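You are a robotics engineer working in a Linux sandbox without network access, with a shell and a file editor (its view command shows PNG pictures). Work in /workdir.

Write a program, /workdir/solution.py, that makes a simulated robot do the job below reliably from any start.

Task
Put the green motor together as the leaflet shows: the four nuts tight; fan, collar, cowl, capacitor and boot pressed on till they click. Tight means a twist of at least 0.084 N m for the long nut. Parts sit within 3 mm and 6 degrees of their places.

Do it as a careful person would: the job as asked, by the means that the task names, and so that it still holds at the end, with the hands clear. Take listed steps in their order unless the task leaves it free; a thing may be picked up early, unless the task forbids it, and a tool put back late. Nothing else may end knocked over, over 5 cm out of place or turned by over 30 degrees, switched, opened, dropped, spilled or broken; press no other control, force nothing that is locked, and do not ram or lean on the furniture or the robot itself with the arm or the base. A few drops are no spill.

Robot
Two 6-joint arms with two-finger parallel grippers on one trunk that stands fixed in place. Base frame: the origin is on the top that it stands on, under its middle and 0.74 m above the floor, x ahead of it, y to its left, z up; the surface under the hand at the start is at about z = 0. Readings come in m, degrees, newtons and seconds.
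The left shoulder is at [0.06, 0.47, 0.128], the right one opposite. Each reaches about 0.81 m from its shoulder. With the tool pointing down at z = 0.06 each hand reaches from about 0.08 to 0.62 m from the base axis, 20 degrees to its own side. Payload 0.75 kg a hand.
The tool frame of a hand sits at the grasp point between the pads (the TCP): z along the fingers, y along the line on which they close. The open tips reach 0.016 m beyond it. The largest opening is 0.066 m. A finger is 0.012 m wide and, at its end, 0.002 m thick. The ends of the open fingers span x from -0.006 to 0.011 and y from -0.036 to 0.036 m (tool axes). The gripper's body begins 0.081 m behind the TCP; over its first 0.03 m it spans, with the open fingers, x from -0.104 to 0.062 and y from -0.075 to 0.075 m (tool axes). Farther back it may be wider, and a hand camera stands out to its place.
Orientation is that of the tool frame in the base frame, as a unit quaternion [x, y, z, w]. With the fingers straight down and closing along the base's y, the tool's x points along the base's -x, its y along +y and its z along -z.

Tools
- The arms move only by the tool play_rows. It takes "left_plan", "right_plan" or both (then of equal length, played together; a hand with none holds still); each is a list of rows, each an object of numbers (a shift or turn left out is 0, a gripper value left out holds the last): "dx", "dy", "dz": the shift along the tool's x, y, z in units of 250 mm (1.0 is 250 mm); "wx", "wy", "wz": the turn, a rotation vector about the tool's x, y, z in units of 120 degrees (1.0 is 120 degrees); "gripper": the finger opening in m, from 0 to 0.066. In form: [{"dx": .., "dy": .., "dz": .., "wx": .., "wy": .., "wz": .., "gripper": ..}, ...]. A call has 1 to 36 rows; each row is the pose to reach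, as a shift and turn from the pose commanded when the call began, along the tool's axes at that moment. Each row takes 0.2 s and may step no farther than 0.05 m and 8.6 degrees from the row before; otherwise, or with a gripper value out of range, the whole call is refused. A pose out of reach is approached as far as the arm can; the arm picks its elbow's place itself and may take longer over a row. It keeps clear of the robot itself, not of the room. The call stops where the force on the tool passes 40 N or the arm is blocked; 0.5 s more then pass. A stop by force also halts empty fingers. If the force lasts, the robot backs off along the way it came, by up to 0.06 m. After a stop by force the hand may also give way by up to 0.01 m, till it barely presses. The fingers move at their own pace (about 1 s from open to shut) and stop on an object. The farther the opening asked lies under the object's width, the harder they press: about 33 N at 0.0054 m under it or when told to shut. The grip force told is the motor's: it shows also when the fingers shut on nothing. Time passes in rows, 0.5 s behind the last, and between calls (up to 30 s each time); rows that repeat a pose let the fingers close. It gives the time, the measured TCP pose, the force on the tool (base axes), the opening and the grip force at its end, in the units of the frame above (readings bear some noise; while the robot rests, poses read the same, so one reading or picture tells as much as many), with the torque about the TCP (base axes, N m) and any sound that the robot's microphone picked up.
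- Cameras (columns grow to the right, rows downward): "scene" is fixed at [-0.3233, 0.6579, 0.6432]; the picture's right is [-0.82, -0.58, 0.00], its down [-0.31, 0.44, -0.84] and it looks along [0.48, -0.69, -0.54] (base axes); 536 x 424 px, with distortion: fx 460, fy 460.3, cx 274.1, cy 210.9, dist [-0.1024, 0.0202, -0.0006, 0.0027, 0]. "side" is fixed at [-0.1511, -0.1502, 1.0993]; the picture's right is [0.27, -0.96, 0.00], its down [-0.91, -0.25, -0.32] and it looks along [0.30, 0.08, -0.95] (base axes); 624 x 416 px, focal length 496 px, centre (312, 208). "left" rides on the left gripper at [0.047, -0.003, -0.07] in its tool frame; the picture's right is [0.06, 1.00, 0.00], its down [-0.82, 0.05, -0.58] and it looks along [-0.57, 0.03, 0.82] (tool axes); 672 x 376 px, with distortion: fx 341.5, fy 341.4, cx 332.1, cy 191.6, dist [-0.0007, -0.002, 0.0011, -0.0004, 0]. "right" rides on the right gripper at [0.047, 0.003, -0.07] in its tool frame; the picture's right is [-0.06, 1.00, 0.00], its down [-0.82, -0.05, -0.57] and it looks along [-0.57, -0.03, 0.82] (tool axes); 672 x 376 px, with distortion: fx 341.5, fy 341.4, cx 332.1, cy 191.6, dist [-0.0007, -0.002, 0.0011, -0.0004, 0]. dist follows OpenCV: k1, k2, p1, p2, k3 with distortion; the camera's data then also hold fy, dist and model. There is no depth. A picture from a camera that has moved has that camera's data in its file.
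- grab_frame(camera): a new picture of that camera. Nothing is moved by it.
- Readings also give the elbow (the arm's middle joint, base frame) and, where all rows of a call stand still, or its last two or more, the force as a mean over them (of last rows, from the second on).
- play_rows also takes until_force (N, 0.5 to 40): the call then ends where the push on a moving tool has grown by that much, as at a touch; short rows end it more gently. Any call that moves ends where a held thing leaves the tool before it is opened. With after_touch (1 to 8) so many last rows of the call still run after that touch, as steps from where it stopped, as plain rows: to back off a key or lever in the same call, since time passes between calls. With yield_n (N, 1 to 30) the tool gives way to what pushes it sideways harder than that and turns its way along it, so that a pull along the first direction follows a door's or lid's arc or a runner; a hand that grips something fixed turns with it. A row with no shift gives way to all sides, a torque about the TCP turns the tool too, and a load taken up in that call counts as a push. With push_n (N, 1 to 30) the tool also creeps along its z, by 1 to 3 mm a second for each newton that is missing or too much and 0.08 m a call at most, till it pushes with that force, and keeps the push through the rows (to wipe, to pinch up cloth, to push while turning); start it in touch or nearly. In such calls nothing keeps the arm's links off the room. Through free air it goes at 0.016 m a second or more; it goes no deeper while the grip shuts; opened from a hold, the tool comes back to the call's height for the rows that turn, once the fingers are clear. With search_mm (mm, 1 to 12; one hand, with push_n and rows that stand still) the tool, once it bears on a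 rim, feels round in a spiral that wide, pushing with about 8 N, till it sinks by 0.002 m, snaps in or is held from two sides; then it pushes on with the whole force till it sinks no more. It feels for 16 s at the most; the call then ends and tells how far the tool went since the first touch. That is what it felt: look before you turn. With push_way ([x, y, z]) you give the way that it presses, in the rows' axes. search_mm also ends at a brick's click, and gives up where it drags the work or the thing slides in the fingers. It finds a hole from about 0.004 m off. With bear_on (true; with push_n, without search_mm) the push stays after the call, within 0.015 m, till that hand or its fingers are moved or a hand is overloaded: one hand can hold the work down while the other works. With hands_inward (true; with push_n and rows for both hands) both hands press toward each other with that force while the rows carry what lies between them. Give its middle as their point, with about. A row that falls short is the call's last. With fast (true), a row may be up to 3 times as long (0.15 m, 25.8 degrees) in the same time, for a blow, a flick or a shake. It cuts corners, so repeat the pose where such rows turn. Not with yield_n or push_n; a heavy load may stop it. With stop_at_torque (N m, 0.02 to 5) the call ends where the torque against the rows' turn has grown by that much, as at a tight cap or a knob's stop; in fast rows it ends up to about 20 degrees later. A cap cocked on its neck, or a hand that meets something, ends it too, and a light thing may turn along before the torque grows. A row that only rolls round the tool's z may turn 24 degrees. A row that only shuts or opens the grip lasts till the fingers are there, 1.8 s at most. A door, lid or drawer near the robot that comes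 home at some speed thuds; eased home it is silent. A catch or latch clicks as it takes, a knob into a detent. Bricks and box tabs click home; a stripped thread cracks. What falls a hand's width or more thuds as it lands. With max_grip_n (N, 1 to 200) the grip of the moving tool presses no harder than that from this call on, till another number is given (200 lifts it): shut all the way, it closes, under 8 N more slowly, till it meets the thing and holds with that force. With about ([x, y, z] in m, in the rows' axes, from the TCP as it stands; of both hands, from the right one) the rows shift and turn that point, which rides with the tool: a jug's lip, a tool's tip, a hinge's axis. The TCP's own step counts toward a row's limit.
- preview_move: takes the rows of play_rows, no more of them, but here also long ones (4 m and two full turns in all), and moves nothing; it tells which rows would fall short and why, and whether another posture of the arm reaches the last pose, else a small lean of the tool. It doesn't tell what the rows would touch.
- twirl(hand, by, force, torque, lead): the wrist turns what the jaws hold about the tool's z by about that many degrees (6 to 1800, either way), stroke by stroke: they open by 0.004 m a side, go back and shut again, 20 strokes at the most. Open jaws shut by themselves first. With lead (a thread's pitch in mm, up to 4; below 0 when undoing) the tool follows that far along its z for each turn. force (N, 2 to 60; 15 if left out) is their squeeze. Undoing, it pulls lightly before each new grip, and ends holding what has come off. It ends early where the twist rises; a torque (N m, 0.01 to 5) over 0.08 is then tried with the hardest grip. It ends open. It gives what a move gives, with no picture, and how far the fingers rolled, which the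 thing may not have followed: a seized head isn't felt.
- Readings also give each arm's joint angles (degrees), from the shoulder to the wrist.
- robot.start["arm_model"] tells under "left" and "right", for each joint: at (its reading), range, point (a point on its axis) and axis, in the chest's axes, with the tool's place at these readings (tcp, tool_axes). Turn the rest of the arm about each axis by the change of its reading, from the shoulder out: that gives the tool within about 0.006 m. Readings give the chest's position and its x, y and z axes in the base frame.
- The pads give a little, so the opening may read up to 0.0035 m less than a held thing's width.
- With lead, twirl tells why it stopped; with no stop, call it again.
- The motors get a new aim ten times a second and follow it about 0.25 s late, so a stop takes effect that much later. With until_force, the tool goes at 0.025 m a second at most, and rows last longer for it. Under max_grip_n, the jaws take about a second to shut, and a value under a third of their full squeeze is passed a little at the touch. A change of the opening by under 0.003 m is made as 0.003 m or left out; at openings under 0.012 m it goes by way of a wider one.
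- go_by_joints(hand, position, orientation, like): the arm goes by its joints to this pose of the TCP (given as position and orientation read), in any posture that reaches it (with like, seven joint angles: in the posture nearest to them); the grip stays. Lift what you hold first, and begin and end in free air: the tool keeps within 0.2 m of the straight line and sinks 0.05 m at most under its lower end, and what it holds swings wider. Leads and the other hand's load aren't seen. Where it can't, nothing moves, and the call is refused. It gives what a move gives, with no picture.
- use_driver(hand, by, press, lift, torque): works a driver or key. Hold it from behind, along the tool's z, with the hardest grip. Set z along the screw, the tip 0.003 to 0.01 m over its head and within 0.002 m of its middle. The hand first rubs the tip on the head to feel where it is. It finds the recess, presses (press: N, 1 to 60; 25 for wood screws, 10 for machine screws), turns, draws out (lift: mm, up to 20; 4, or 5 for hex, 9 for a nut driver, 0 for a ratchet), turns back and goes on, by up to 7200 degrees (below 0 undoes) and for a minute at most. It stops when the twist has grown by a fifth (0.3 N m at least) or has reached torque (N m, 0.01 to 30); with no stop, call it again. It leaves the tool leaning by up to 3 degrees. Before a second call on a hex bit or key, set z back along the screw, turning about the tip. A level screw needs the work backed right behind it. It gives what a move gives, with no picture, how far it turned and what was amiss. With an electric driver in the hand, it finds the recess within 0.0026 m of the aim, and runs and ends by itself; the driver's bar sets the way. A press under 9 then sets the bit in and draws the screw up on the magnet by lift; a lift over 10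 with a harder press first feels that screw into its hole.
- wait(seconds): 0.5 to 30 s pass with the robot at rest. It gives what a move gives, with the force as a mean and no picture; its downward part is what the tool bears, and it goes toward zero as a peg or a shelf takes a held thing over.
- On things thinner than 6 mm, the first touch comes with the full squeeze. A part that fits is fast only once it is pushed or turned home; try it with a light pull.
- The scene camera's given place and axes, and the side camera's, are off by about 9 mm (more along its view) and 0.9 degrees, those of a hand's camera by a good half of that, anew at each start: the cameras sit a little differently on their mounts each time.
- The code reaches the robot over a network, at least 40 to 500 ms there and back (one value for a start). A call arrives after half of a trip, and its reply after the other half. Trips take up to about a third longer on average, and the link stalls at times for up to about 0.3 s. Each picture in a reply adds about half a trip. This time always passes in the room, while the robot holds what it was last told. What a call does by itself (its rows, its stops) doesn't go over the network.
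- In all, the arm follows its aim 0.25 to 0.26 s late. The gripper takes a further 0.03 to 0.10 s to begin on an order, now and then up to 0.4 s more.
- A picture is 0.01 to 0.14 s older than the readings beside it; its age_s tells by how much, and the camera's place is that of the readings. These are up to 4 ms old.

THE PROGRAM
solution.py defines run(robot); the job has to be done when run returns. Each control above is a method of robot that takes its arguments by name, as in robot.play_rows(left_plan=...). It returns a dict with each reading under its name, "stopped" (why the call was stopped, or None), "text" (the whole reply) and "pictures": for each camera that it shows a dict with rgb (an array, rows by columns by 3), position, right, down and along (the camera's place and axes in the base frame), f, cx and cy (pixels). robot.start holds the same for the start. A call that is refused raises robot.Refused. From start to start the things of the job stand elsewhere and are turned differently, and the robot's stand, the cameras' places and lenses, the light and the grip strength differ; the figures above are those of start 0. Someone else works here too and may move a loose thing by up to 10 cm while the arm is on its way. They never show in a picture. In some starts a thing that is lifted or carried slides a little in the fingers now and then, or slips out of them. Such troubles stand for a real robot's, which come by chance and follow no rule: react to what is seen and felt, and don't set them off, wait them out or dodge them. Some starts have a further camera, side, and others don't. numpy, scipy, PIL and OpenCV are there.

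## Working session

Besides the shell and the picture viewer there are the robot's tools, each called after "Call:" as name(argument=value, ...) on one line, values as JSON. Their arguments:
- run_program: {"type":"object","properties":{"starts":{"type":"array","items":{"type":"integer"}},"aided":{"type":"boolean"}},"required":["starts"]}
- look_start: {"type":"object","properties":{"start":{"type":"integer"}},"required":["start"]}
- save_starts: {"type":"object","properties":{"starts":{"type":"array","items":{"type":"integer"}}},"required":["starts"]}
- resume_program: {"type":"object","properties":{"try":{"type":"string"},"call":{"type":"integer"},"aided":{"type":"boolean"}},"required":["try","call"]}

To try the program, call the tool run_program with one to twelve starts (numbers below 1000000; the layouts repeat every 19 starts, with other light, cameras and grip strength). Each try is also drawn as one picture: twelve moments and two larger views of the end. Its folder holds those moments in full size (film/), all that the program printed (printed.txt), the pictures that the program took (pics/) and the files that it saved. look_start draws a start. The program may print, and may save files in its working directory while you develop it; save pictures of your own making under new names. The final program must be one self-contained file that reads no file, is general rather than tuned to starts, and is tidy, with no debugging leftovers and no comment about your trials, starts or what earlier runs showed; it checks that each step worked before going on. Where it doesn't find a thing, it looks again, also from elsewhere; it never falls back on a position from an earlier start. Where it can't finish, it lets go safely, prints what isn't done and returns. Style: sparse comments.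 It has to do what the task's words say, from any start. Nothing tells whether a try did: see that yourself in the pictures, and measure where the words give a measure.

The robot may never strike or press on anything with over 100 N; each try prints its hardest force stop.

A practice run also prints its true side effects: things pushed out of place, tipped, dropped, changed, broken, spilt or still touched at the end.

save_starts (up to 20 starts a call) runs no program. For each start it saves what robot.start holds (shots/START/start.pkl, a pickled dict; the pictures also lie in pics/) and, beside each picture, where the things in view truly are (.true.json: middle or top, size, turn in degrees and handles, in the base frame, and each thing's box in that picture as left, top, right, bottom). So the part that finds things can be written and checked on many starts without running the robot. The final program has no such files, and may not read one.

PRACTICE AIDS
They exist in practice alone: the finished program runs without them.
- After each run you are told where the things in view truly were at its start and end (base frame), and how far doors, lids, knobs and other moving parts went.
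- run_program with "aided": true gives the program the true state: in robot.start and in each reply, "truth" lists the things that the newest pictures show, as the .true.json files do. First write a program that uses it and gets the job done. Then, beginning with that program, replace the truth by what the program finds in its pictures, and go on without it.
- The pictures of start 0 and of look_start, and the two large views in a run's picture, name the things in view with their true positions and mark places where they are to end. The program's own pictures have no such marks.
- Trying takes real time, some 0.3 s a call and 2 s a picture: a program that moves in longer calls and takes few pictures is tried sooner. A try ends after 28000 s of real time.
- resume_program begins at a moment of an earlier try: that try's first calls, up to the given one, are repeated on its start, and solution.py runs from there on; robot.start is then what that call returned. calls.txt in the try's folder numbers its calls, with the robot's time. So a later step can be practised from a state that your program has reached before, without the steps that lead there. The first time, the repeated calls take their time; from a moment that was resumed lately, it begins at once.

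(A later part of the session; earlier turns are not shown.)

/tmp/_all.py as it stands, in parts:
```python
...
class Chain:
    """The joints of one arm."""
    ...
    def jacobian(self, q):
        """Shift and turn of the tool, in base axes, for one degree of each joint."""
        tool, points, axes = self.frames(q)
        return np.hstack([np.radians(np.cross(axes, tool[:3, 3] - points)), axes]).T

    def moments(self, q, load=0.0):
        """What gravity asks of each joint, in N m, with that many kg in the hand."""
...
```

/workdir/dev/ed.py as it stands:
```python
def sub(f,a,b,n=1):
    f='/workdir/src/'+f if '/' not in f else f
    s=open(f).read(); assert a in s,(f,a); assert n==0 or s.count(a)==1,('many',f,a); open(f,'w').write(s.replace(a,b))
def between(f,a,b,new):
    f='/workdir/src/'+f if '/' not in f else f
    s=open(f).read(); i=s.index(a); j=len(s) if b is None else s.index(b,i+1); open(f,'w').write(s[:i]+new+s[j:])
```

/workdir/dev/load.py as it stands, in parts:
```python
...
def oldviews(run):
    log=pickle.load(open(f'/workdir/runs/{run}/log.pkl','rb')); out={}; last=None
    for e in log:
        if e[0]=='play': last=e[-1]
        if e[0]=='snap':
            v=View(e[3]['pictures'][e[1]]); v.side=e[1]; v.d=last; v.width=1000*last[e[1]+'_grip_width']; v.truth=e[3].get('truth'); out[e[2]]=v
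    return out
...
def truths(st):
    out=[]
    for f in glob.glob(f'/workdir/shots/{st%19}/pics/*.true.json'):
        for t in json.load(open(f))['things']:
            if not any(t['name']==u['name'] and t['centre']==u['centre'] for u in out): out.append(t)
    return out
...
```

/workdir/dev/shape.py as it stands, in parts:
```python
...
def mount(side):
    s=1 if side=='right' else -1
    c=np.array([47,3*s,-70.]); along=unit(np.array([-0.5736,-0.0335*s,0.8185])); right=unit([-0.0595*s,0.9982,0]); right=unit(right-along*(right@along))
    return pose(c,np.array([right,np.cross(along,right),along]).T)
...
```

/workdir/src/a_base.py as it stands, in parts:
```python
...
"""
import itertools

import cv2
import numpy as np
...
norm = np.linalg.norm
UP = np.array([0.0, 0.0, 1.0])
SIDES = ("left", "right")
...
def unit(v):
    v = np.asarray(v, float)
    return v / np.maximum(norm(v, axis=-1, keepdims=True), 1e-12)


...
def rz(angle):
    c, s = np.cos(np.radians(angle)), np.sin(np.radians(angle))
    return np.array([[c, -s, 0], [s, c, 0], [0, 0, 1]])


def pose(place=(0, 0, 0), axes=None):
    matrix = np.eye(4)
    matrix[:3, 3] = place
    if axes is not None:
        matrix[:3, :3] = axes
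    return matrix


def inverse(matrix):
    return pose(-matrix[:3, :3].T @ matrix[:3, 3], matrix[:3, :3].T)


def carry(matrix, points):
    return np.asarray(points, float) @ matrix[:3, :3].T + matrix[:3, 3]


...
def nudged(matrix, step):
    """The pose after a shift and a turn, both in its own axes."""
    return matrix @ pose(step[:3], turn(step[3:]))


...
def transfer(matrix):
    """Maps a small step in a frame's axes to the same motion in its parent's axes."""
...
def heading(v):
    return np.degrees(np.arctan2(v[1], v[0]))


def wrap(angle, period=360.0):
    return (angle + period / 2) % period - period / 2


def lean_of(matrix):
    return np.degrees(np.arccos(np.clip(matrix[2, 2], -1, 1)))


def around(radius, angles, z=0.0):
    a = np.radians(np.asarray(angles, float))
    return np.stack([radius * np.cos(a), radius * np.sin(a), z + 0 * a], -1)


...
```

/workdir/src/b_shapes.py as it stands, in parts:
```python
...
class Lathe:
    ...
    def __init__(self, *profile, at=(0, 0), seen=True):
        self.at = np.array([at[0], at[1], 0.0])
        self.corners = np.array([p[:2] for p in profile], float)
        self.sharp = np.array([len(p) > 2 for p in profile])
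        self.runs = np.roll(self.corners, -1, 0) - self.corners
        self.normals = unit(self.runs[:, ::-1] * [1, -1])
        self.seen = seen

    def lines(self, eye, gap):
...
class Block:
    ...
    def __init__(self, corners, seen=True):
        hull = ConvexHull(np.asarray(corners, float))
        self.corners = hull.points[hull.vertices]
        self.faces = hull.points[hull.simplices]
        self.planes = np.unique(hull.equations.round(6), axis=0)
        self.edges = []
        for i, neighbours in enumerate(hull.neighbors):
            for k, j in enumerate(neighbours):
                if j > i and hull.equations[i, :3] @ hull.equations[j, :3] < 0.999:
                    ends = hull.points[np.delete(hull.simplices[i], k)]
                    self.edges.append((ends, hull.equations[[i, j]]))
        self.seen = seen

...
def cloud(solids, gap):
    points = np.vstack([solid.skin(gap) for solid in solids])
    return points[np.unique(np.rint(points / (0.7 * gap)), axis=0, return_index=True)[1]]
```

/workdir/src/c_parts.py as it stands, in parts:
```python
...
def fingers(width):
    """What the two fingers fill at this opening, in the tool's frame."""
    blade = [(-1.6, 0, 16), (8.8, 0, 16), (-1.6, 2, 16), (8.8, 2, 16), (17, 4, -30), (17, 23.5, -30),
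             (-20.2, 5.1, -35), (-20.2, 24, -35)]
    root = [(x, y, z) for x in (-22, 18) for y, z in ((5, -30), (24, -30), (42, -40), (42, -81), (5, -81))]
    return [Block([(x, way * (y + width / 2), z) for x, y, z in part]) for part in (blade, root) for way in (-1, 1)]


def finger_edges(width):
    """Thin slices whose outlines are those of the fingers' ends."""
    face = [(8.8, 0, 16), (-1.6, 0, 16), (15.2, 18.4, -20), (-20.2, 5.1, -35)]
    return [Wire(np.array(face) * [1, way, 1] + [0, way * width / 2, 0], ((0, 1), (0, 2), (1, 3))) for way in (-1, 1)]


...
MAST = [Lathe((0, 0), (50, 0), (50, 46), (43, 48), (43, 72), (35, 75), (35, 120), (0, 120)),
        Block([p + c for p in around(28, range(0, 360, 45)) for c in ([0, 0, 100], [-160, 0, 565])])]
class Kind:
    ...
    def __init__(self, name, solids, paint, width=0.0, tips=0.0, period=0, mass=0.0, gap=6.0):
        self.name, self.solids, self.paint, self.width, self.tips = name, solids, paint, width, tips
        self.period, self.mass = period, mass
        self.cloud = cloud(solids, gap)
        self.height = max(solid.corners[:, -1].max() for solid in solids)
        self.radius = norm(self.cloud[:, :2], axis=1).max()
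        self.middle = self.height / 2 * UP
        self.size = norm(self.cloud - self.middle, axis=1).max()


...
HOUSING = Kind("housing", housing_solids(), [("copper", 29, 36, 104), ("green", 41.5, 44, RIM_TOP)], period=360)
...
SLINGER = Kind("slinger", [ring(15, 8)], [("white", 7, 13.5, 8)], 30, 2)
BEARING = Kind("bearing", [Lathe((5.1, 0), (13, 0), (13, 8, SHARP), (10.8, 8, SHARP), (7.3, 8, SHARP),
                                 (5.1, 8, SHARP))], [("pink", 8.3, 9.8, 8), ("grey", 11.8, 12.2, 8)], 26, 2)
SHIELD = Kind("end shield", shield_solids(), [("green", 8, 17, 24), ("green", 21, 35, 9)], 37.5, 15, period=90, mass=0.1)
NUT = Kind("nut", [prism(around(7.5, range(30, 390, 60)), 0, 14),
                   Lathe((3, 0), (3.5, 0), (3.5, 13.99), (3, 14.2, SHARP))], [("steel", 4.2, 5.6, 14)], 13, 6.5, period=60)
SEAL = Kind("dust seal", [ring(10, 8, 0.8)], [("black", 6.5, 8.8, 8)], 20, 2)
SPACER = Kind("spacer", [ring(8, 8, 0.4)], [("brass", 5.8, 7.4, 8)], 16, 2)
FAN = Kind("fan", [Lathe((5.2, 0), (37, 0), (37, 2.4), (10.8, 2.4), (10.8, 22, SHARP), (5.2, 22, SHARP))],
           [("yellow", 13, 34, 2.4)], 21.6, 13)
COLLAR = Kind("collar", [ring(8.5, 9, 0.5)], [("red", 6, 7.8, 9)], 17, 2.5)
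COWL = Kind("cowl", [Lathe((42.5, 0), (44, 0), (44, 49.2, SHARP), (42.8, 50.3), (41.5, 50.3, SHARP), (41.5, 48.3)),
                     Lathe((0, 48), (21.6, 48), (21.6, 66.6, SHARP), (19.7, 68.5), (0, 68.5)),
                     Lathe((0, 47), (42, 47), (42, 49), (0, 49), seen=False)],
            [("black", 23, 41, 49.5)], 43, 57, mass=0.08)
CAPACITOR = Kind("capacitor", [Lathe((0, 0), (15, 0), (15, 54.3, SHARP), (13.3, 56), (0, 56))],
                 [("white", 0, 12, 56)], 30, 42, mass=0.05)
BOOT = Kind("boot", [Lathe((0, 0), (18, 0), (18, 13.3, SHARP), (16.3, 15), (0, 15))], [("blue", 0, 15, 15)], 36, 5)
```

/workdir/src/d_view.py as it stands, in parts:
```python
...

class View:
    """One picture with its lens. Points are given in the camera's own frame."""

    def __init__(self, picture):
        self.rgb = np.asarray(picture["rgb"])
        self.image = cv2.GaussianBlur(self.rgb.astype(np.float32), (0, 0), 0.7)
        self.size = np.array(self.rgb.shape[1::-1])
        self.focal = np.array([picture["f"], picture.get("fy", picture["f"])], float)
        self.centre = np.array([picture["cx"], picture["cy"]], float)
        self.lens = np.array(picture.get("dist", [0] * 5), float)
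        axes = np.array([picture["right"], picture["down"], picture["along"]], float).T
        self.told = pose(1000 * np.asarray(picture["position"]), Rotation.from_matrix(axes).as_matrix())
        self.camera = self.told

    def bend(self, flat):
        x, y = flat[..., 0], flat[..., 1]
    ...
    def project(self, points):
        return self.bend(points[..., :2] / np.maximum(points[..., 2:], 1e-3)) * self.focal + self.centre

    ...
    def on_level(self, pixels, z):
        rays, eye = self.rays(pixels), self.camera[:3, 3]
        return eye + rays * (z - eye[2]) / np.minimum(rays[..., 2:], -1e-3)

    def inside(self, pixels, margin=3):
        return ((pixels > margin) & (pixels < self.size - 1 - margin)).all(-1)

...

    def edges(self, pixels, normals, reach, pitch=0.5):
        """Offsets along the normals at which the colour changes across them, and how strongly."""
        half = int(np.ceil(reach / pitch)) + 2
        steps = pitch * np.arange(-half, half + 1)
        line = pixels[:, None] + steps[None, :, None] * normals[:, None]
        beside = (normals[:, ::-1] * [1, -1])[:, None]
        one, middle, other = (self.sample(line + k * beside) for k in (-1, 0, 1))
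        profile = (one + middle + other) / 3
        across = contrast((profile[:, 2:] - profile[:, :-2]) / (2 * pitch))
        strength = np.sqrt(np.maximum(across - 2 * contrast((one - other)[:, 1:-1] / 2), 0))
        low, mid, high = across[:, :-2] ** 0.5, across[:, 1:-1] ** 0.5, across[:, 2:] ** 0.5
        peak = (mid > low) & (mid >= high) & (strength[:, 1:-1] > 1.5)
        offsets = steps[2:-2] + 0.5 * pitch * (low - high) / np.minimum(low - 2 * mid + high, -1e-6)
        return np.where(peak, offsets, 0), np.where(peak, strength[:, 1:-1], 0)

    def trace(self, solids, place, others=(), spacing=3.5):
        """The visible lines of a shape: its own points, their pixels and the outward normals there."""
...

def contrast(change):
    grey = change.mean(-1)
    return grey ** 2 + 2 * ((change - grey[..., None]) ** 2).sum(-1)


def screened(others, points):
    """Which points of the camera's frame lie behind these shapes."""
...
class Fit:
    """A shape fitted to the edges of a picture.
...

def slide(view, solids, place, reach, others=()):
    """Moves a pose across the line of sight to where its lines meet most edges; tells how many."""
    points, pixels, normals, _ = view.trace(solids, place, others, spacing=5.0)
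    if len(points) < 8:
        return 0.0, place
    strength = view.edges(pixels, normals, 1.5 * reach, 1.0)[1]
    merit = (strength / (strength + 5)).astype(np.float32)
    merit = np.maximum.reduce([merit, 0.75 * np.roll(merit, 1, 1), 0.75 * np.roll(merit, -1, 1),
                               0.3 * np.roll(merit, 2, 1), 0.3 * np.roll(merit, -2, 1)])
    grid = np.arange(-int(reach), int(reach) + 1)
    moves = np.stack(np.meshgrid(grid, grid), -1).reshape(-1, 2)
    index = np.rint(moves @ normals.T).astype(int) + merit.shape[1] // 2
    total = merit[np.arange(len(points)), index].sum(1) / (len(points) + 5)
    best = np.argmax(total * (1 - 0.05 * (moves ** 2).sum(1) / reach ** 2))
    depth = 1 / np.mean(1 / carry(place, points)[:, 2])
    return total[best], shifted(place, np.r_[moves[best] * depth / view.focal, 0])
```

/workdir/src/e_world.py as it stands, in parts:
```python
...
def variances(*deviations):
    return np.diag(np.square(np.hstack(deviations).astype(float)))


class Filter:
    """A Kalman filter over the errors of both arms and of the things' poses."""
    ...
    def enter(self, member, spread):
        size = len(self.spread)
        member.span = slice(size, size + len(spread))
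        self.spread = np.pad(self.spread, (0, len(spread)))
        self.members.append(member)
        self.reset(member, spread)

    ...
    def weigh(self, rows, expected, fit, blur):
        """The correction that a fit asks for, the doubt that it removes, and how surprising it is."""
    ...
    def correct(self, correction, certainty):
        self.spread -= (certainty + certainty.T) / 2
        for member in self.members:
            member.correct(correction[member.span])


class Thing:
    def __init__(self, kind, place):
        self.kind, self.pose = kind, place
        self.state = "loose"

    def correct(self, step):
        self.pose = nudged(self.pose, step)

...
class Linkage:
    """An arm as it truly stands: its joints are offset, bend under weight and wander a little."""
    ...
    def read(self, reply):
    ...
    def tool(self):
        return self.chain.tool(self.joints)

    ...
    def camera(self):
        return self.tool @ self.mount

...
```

```bash
cd /workdir; python3 - <<'EOF'
exec(open('dev/ed.py').read())
sub('a_base.py','import itertools\n','import itertools\nfrom functools import cached_property\n')
between('d_view.py','def slide(',None,'''def search(view, solids, place, spread, others=(), paint=None, count=500):
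    """Samples poses round a doubtful one; gives the merit and the pose that suits edges and colours best."""
    points, pixels, normals, _ = view.trace(solids, place, others, spacing=4.0)
    if len(points) < 8:
        return 0.0, place
    random = np.random.default_rng(0)
    chosen = random.permutation(len(points))[:160]
    points, pixels, bins = points[chosen], pixels[chosen], direction_bins(normals[chosen])

    def shown(steps, points):
        moved = points + steps[:, None, :3] + np.cross(np.radians(steps[:, None, 3:]), points)
        where = np.rint(view.project(carry(place, moved))).astype(int).clip(0, view.size - 1)
        return where[..., 1], where[..., 0]

    slopes = np.array([(view.project(carry(nudged(place, n), points)) - pixels).ravel() for n in 0.05 * np.eye(6)])
    stiffness = slopes @ slopes.T / 0.05 ** 2 / len(points)
    prior = np.linalg.inv(spread + 1e-6 * np.eye(6))
    doubt = np.sqrt(np.trace(stiffness @ spread))
    steps = random.normal(size=(4 * count, 6)) @ np.linalg.cholesky(spread + 1e-6 * np.eye(6)).T
    for width in np.geomspace(np.clip(doubt / 4, 1.5, 6), 1.0, 3 + int(min(doubt / 4, 5))):
        merit = np.exp(-0.5 * (view.gaps[(bins, *shown(steps, points))] / width) ** 2).sum(1) / (len(points) + 4)
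        for colour, spots in paint or ():
            merit += 0.6 * view.colour(colour)[shown(steps, spots)].mean(1) / len(paint)
        merit -= 0.004 * ((steps @ prior) * steps).sum(1)
        best = steps[np.argsort(-merit)[:count // 20]]
        scatter = np.linalg.cholesky(np.linalg.inv(4 * prior + stiffness / (0.7 * width) ** 2))
        steps = np.vstack([best, np.repeat(best, 20, 0) + random.normal(size=(20 * len(best), 6)) @ scatter.T])
    return merit.max(), nudged(place, best[0])
''')
sub('d_view.py','''def contrast(change):''','''def direction_bins(normals, shift=0.0):
    return np.rint(np.arctan2(normals[..., 1], normals[..., 0]) * 12 / np.pi + shift).astype(int) % 12


def ramp(value, low, high):
    return np.clip((value - low) / (high - low), 0, 1)


def contrast(change):''')
sub('d_view.py','''    def edges(self''','''    @cached_property
    def gaps(self):
        """For twelve directions, each pixel's distance from the nearest edge that runs that way."""
        grey = self.image.mean(-1, keepdims=True)
        layers = np.dstack([grey, 1.4 * (self.image - grey)])
        dx, dy = cv2.Sobel(layers, -1, 1, 0), cv2.Sobel(layers, -1, 0, 1)
        best = (dx ** 2 + dy ** 2).argmax(-1)[..., None]
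        slope = np.concatenate([np.take_along_axis(d, best, -1) for d in (dx, dy)], -1)
        lines = cv2.Canny(slope[..., 0].astype(np.int16), slope[..., 1].astype(np.int16), 20, 36, L2gradient=True) > 0
        bins = [direction_bins(slope, shift) for shift in (-1, 0, 1)]
        return np.array([cv2.distanceTransform(np.uint8(~(lines & np.any([b == k for b in bins], 0))), cv2.DIST_L2, 3)
                         for k in range(12)])

    def cover(self, shapes, margin=0):
        """The pixels that these shapes, placed in the camera's frame, may cover."""
        mask = np.zeros(self.rgb.shape[:2], np.uint8)
        for solids, place in shapes:
            for solid in solids:
                points = carry(place, solid.hull)
                points = points[points[:, 2] > 0.25 * norm(points, axis=1)]
                if len(points) > 2:
                    cv2.fillConvexPoly(mask, cv2.convexHull(np.rint(self.project(points)).astype(np.int32)), 1)
        return cv2.dilate(mask, np.ones((2 * margin + 1,) * 2)) > 0

    @cached_property
    def tones(self):
        """Hue, saturation and brightness, taken against the bench top."""
        rows, columns = np.mgrid[:self.size[1], :self.size[0]].astype(np.float32)
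        grid = np.dstack([columns, rows])[4::8, 4::8]
        floor = self.on_level(grid, 0)
        bare = ~self.cover(self.screens, 4)[4::8, 4::8] & on_bench(floor)
        values = self.image[4::8, 4::8] + 1
        bare &= np.ptp(values, axis=-1) < 0.3 * values.max(-1)
        bare &= ~self.cover(self.clutter)[4::8, 4::8]
        if bare.sum() < 40:
            bare[:] = True
        values = np.log(values[bare])
        x, y = columns / self.size[0] - 0.5, rows / self.size[0] - 0.3
        terms = np.dstack([1 + 0 * x, x, y, x * x, x * y, y * y])
        known, level = terms[4::8, 4::8][bare], values.mean(1)
        base, surface = np.median(level), np.zeros(6)
        for _ in range(5):
            weight = 1 / (1 + ((level - base - known @ surface) / 0.07) ** 2) ** 2
            surface = np.linalg.solve(known.T @ (weight[:, None] * known) + 0.1 * np.eye(6),
                                      known.T @ (weight * (level - base)))
        cast = np.average(values - level[:, None], 0, weight) - np.log(BENCH_TINT)
        plain = self.image / np.exp((base + (terms @ surface).clip(-0.3, 0.3))[..., None] + cast)
        return cv2.split(cv2.cvtColor(plain.astype(np.float32), cv2.COLOR_RGB2HSV))

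    def colour(self, name):
        """How well each pixel suits a colour, from 0 to 1."""
        if name not in self.colours:
            hue, saturation, brightness = self.tones
            middle, width, (s0, s1), (b0, b1) = COLOURS[name]
            self.colours[name] = (ramp(np.abs(wrap(hue - middle)), width + 6, width) * ramp(saturation, s0, s1)
                                  * ramp(brightness, b0, b1))
        return self.colours[name]

    def edges(self''')
sub('d_view.py','''        self.camera = self.told
''','''        self.camera = self.told
        self.screens, self.clutter, self.colours = [], [], {}
''')
sub('d_view.py','''class View:''','''BENCH_TINT = np.array([0.95, 1.0, 1.05])
# hue, its tolerance, and the ramps of saturation and brightness
COLOURS = {"copper": (20, 8, (0.3, 0.5), (0.3, 0.5)), "green": (147, 22, (0.14, 0.24), (0.2, 0.4)),
           "wood": (30, 7, (0.2, 0.3), (0.5, 0.7)), "yellow": (50, 9, (0.2, 0.38), (0.9, 1.2)),
           "brass": (45, 12, (0.06, 0.2), (0.4, 0.6)), "red": (2, 10, (0.25, 0.4), (0.7, 1.0)),
           "pink": (2, 16, (0.08, 0.2), (0.6, 0.9)), "blue": (220, 12, (0.28, 0.42), (0.7, 1.0)),
           "white": (0, 180, (0.3, 0.2), (1.15, 1.35)), "black": (0, 180, (0.5, 0.35), (0.92, 0.72)),
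           "steel": (0, 180, (0.3, 0.18), (0.95, 1.25)), "grey": (0, 180, (0.35, 0.25), (0.5, 0.7))}


def on_bench(points):
    return (np.abs(points[..., 0] - 170) < 310) & (np.abs(points[..., 1]) < 480)


class View:''')
sub('b_shapes.py','''        self.normals = unit(self.runs[:, ::-1] * [1, -1])
''','''        self.normals = unit(self.runs[:, ::-1] * [1, -1])
        self.hull = np.vstack([around(r, range(0, 360, 15), z) for r, z in self.corners]) + self.at
''')
sub('b_shapes.py','''        self.edges = []
''','''        share = np.linspace(0, 1, 12)[:, None, None, None]
        self.hull = (share * self.faces + (1 - share) * np.roll(self.faces, 1, 1)).reshape(-1, 3)
        self.edges = []
''')
sub('c_parts.py','''        self.cloud = cloud(solids, gap)
''','''        self.spots = [(colour, np.vstack([around(r, range(0, 360, 24), z) for r in np.linspace(inner, outer, 3)]))
                      for colour, inner, outer, z in paint]
        self.cloud = cloud(solids, gap)
''')
between('e_world.py','LYING = ',None,'''STANDING = variances(8, 8, 0.1, 0.1, 0.1, 15)


class World:
    """The things on the bench, kept up to date from pictures."""

    def __init__(self):
        self.filter = Filter()
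        self.things = []

    def add(self, kind, place, state="loose", spread=STANDING):
        thing = Thing(kind, place, state)
        self.filter.enter(thing, spread)
        self.things.append(thing)
        return thing

    def of(self, kind, *states):
        return [t for t in self.things if t.kind is kind and (t.state in states or not states)]

    def present(self):
        return [t for t in self.things if t.state in ("loose", "placed", "fixed")]

    def shapes(self, view, things):
        back = inverse(view.camera)
        return [(t.kind.solids, back @ t.pose) for t in things] + [(MAST, back)]

    def in_front(self, view, kind, place, thing=None):
        """The shapes that may hide a part of a thing at this place in the camera's frame."""
        middle, near = carry(place, kind.middle), []
        for other in self.present():
            there = carry(inverse(view.camera), other.middle)
            cone = np.arcsin(min(1, other.kind.size / norm(there))) + np.arcsin(min(1, kind.size / norm(middle)))
            if other is not thing and np.arccos(min(1, unit(there) @ unit(middle))) < cone:
                near.append(other)
        return view.screens + self.shapes(view, near)

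    def expect(self, view, thing):
        place = inverse(view.camera) @ thing.pose
        rows = self.filter.rows((view.arm, -transfer(inverse(place)) @ view.arm.slopes()))
        if thing in self.things:
            rows[:, thing.span] = np.eye(6)
        return place, rows, rows @ self.filter.spread @ rows.T

    def accept(self, view, thing, fit, limit=30.0):
        place, rows, _ = self.expect(view, thing)
        sight = np.r_[inverse(place)[:3, 3] - thing.kind.middle, 0, 0, 0]
        blur = variances([0.12] * 3, [0.15] * 3) + np.outer(sight, sight) * (0.12 / thing.kind.radius + 0.002) ** 2
        correction, certainty, fit.surprise = self.filter.weigh(rows, place, fit, blur)
        if fit.surprise > limit:
            return False
        self.filter.correct(correction, certainty)
        view.camera = view.arm.camera
        return True

    def match(self, view, thing, extra=0.0):
        """Fits a thing near where it is expected."""
        place, _, spread = self.expect(view, thing)
        spread = 2 * spread + variances([0.3] * 3, [0.3] * 3) + extra
        return locate(view, thing.kind, place, spread, self.in_front(view, thing.kind, place, thing))

    def calibrate_mount(self, view):
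        """Finds the camera's place on the hand from the outlines of the empty fingers."""
        arm = view.arm
        solids, expected = finger_edges(arm.width), inverse(arm.mount)
        rows = self.filter.rows((arm, np.hstack([np.zeros((6, 18)), -transfer(arm.mount)])))
        spread = 2 * rows @ self.filter.spread @ rows.T + variances([0.3] * 3, [0.1] * 3)
        fit = Fit(view, solids, expected, spread, start=search(view, solids, expected, spread, count=1500)[1])
        if fit.score < 0.75:
            return False
        self.filter.correct(*self.filter.weigh(rows, expected, fit, variances([0.4] * 3, [0.2] * 3))[:2])
        return True

    def candidates(self, view, kind):
        """Places where the picture has this kind's colour and nothing known stands."""
        colour, inner, outer, level = kind.paint[0]
        pitch = float(np.clip(outer / 8, 1.0, 4.0))
        xs, ys = np.arange(-140, 480, pitch), np.arange(-480, 480, pitch)
        points = np.dstack([*np.meshgrid(xs, ys), np.full((len(ys), len(xs)), level)])
        seen = carry(inverse(view.camera), points).astype(np.float32)
        pixels = np.where(seen[..., 2:] > 20, view.project(seen), -9).astype(np.float32)
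        taken = [t for t in self.present() if not t.missed and (t.kind.height > 20 or t.kind.radius > kind.radius - 3)]
        free = ~view.cover(view.screens + self.shapes(view, taken), 1)
        suits, shown = (cv2.remap(np.float32(layer), pixels, None, cv2.INTER_LINEAR)
                        for layer in (view.colour(colour) * free, free))
        reach = kind.radius + 7
        radii = norm(np.dstack(np.mgrid[-reach:reach + pitch:pitch, -reach:reach + pitch:pitch]), axis=-1)
        band, beyond = (radii > inner - 0.5) & (radii < outer + 0.5), (radii > reach - 4) & (radii < reach)
        rest = (radii < inner - 2) | beyond if 2 < inner < 9 else beyond
        mean = lambda layer, kernel: cv2.filter2D(layer, -1, np.float32(kernel / kernel.sum()))
        response = (mean(suits, band) - mean(suits, rest)) / np.maximum(mean(shown, band), 0.6)
        peaks = (response > 0.3) & (response == cv2.dilate(response, np.ones((int(kind.radius / pitch) * 2 + 1,) * 2)))
        return [points[peaks][i] * [1, 1, 0] for i in np.argsort(-response[peaks])[:6]]

    def examine(self, view, kind, spot):
        """The best fit of an upright thing of this kind near a spot."""
        extra = variances([2 + kind.radius / 10] * 2, 0.1, 0.1, 0.1, 6)
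        yaws = np.arange(0, kind.period or 1, 15)
        fits = [self.match(view, Thing(kind, pose(spot, rz(yaw))), extra) for yaw in yaws]
        return max(fits, key=lambda fit: fit.score)

    def discover(self, view, kind):
        """Fits of things of this kind that are not known to stand there."""
        found = []
        for spot in self.candidates(view, kind):
            fit = self.examine(view, kind, spot)
            if fit.score > 0.6 and fit.paint > 0.5 and fit.share > 0.55:
                found.append(fit)
        return found


def locate(view, kind, place, spread, others):
    """Fits a kind of thing near a pose in the camera's frame, searching first if that is doubtful."""
    middle = carry(place, kind.middle)
    across = np.eye(3) - np.outer(unit(middle), unit(middle))
    motion = across @ place[:3, :3] @ transfer(pose(-kind.middle))[:3]
    doubt = np.sqrt(np.trace(motion @ spread @ motion.T)) * view.focal[0] / norm(middle)

    def paint(place):
        bands = [(colour, spots[~screened(others + [(kind.solids, place)], carry(place, spots + 0.5 * UP))
                                & view.inside(view.project(carry(place, spots)))]) for colour, spots in kind.spots]
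        return [band for band in bands if len(band[1]) > 3]

    start = search(view, kind.solids, place, spread, others, paint(place))[1] if doubt > 2 else place
    fit = Fit(view, kind.solids, place, spread, 3.0, others, start)
    fit.paint = min((view.colour(colour)[tuple(np.rint(view.project(carry(fit.place, spots))).astype(int).T[::-1])].mean()
                     for colour, spots in paint(fit.place)), default=0.0)
    return fit
''')
sub('e_world.py','''    def __init__(self, kind, place):
        self.kind, self.pose = kind, place
        self.state = "loose"
''','''    def __init__(self, kind, place, state="loose"):
        self.kind, self.pose, self.state = kind, place, state
        self.missed = False
''')
EOF
cat > dev/s5.py <<'EOF'
exec(open('/workdir/dev/load.py').read())
PARTS=[SHIELD,COWL,FAN,BOOT,CAPACITOR,SLINGER,BEARING,SEAL,COLLAR,SPACER,NUT]
def prep(W,a,v):
    v.arm=a; v.camera=a.camera; v.screens=[(fingers(a.width),inverse(a.mount))]; v.clutter=W.shapes(v,W.present())
for st in (0,2,7):
  V=oldviews(f'005_start{st}'); d=pickle.load(open(f'shots/{st}/start.pkl','rb')); T=truths(st)
  for s in SIDES:
    for n in ('h0','h3','h1','h2'):
        W=World(); a=Linkage(s,d,W.filter); v=V[f'{s}_{n}']; a.read(v.d); v.arm=a; a.mount=inverse(a.chain.tool(a.q))@v.told; t0=time.time()
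        ok=W.calibrate_mount(v); prep(W,a,v); C=W.candidates(v,HOUSING); o=''
        for c in C[:1]:
            f=W.examine(v,HOUSING,c); p=v.camera@f.place; o+=f' {c} {f.score:.2f} p{f.paint:.2f} sh{f.share:.2f} yaw {heading(p[:,0]):.0f} lean {lean_of(p):.1f}'
        print(st,s,n,ok,a.mount[:3,3],len(C),o,f'{time.time()-t0:.1f}s')
EOF
python3 dev/s5.py
```

```text
0 left h0 True [ 44.53   5.4  -62.94] 1  [156. -12.   0.] 0.75 p0.87 sh0.83 yaw 90 lean 4.7 4.4s
0 left h3 True [ 44.48   5.48 -63.06] 3  [156.  -8.   0.] 0.81 p0.78 sh1.00 yaw -0 lean 4.3 4.1s
0 left h1 True [ 44.54   5.47 -63.02] 2  [156. -12.   0.] 0.78 p0.92 sh0.91 yaw -0 lean 3.5 4.1s
0 left h2 False [ 46.16  -3.31 -70.1 ] 1  [148.  -8.   0.] 0.85 p0.90 sh0.55 yaw 90 lean 2.7 3.9s
0 right h0 True [ 48.44   1.05 -65.54] 1  [136. -24.   0.] 0.71 p0.79 sh1.00 yaw -2 lean 2.1 4.1s
0 right h3 True [ 48.51   1.12 -65.45] 1  [136. -28.   0.] 0.81 p0.75 sh0.99 yaw 178 lean 2.1 4.2s
0 right h1 True [ 48.6    0.79 -65.45] 1  [136. -24.   0.] 0.80 p0.87 sh0.65 yaw -1 lean 2.6 4.1s
0 right h2 True [ 48.4    0.99 -65.63] 1  [136. -24.   0.] 0.79 p0.79 sh0.59 yaw -92 lean 2.3 4.0s
2 left h0 True [ 44.01  -1.39 -66.32] 1  [188. -24.   0.] 0.74 p0.92 sh1.00 yaw -2 lean 1.3 4.2s
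2 left h3 True [ 44.05  -1.41 -66.27] 2  [188. -24.   0.] 0.79 p0.81 sh1.00 yaw -2 lean 1.1 4.1s
2 left h1 True [ 44.07  -1.39 -66.4 ] 2  [188. -24.   0.] 0.82 p0.93 sh0.62 yaw -92 lean 0.9 4.0s
2 left h2 True [ 44.13  -1.22 -66.25] 1  [188. -24.   0.] 0.81 p0.89 sh0.64 yaw 178 lean 1.3 4.1s
2 right h0 True [ 47.47   2.14 -74.2 ] 1  [192. -24.   0.] 0.72 p0.87 sh1.00 yaw 3 lean 2.8 4.0s
2 right h3 True [ 47.47   2.21 -74.14] 1  [192. -28.   0.] 0.81 p0.80 sh0.99 yaw 3 lean 3.2 4.0s
2 right h1 True [ 47.51   2.05 -74.21] 1  [196. -24.   0.] 0.82 p0.87 sh0.62 yaw 3 lean 1.6 4.0s
2 right h2 True [ 47.48   2.17 -74.15] 1  [196. -24.   0.] 0.80 p0.87 sh0.70 yaw -87 lean 2.4 4.0s
7 left h0 True [ 43.86  -8.63 -66.41] 1  [184. -72.   0.] 0.76 p0.89 sh1.00 yaw -0 lean 2.3 3.9s
7 left h3 True [ 43.96  -8.64 -66.36] 2  [184. -76.   0.] 0.79 p0.83 sh1.00 yaw 0 lean 1.9 4.0s
7 left h1 True [ 43.83  -8.6  -66.47] 2  [184. -72.   0.] 0.79 p0.97 sh0.57 yaw -90 lean 2.4 4.0s
7 left h2 True [ 43.88  -8.57 -66.4 ] 1  [184. -72.   0.] 0.83 p0.91 sh0.67 yaw 179 lean 3.0 4.0s
7 right h0 True [ 42.34   1.04 -72.56] 1  [180. -56.   0.] 0.71 p0.83 sh1.00 yaw 4 lean 1.7 4.1s
7 right h3 True [ 42.34   1.1  -72.55] 1  [180. -56.   0.] 0.80 p0.76 sh1.00 yaw 4 lean 1.7 4.0s
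7 right h1 True [ 42.48   1.1  -72.5 ] 1  [184. -60.   0.] 0.79 p0.82 sh0.66 yaw 4 lean 2.2 4.0s
7 right h2 True [ 42.36   1.06 -72.54] 1  [184. -60.   0.] 0.80 p0.80 sh0.57 yaw -86 lean 1.5 3.9s
```

```bash
cd /workdir; cat > dev/s3.py <<'EOF'
exec(open('/workdir/dev/load.py').read())
for f in ('runs/006_start0/out.pkl','runs/006_start14/out.pkl'):
  o=pickle.load(open(f,'rb'))
  for s in SIDES:
    ch=Chain((60,470 if s=='left' else -470,128),s=='left'); E=[];T=[]
    for e in o:
        if e[0]!=s: continue
        J=ch.jacobian(e[4]); tau=np.degrees(J[:3].T/1000)@e[6]+J[3:].T@e[7]; E.append(e[4]-e[3]); T.append(tau)
    E=np.array(E);T=np.array(T)
    print(s,'deg/Nm',np.array([np.polyfit(T[:,j],E[:,j],1)[0] for j in range(6)]),'corr',np.array([np.corrcoef(T[:,j],E[:,j])[0,1] for j in range(6)]),'offs',np.array([np.polyfit(T[:,j],E[:,j],1)[1] for j in range(6)]),'Tsd',T.std(0),ch.moments(e[4]))
EOF
python3 dev/s3.py
```

```text
left deg/Nm [ 0.24 -1.11  0.38  0.71 -0.15  4.64] corr [ 0.31 -0.71  0.8   0.4  -0.38  0.65] offs [-0.02  1.26  0.63 -0.01 -0.02 -0.02] Tsd [0.26 0.38 1.03 0.11 0.74 0.03] [ 0.    3.62  4.31  0.   -0.01  0.  ]
right deg/Nm [ 0.41 -1.43  0.59  0.74 -0.47  4.43] corr [ 0.24 -0.48  0.88  0.51 -0.72  0.68] offs [-0.02  0.51  0.58 -0.03 -0.03  0.01] Tsd [0.16 0.14 0.65 0.14 0.34 0.04] [ 0.    3.62  4.31  0.   -0.01  0.  ]
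left deg/Nm [ 0.28 -0.83  0.35  0.32 -0.51  2.84] corr [ 0.21 -0.55  0.85  0.14 -0.66  0.41] offs [-13.38 -10.61   9.78   0.09   2.66  12.63] Tsd [0.2  0.29 0.95 0.1  0.64 0.03] [ 0.    3.65  4.31  0.   -0.02 -0.  ]
right deg/Nm [ 0.48 -0.77  0.57  0.78 -0.46  3.88] corr [ 0.25 -0.32  0.91  0.5  -0.69  0.62] offs [ 0.01  0.5   0.57 -0.03 -0.1   0.02] Tsd [0.14 0.16 0.63 0.13 0.33 0.05] [ 0.    3.65  4.31  0.   -0.02 -0.  ]
```

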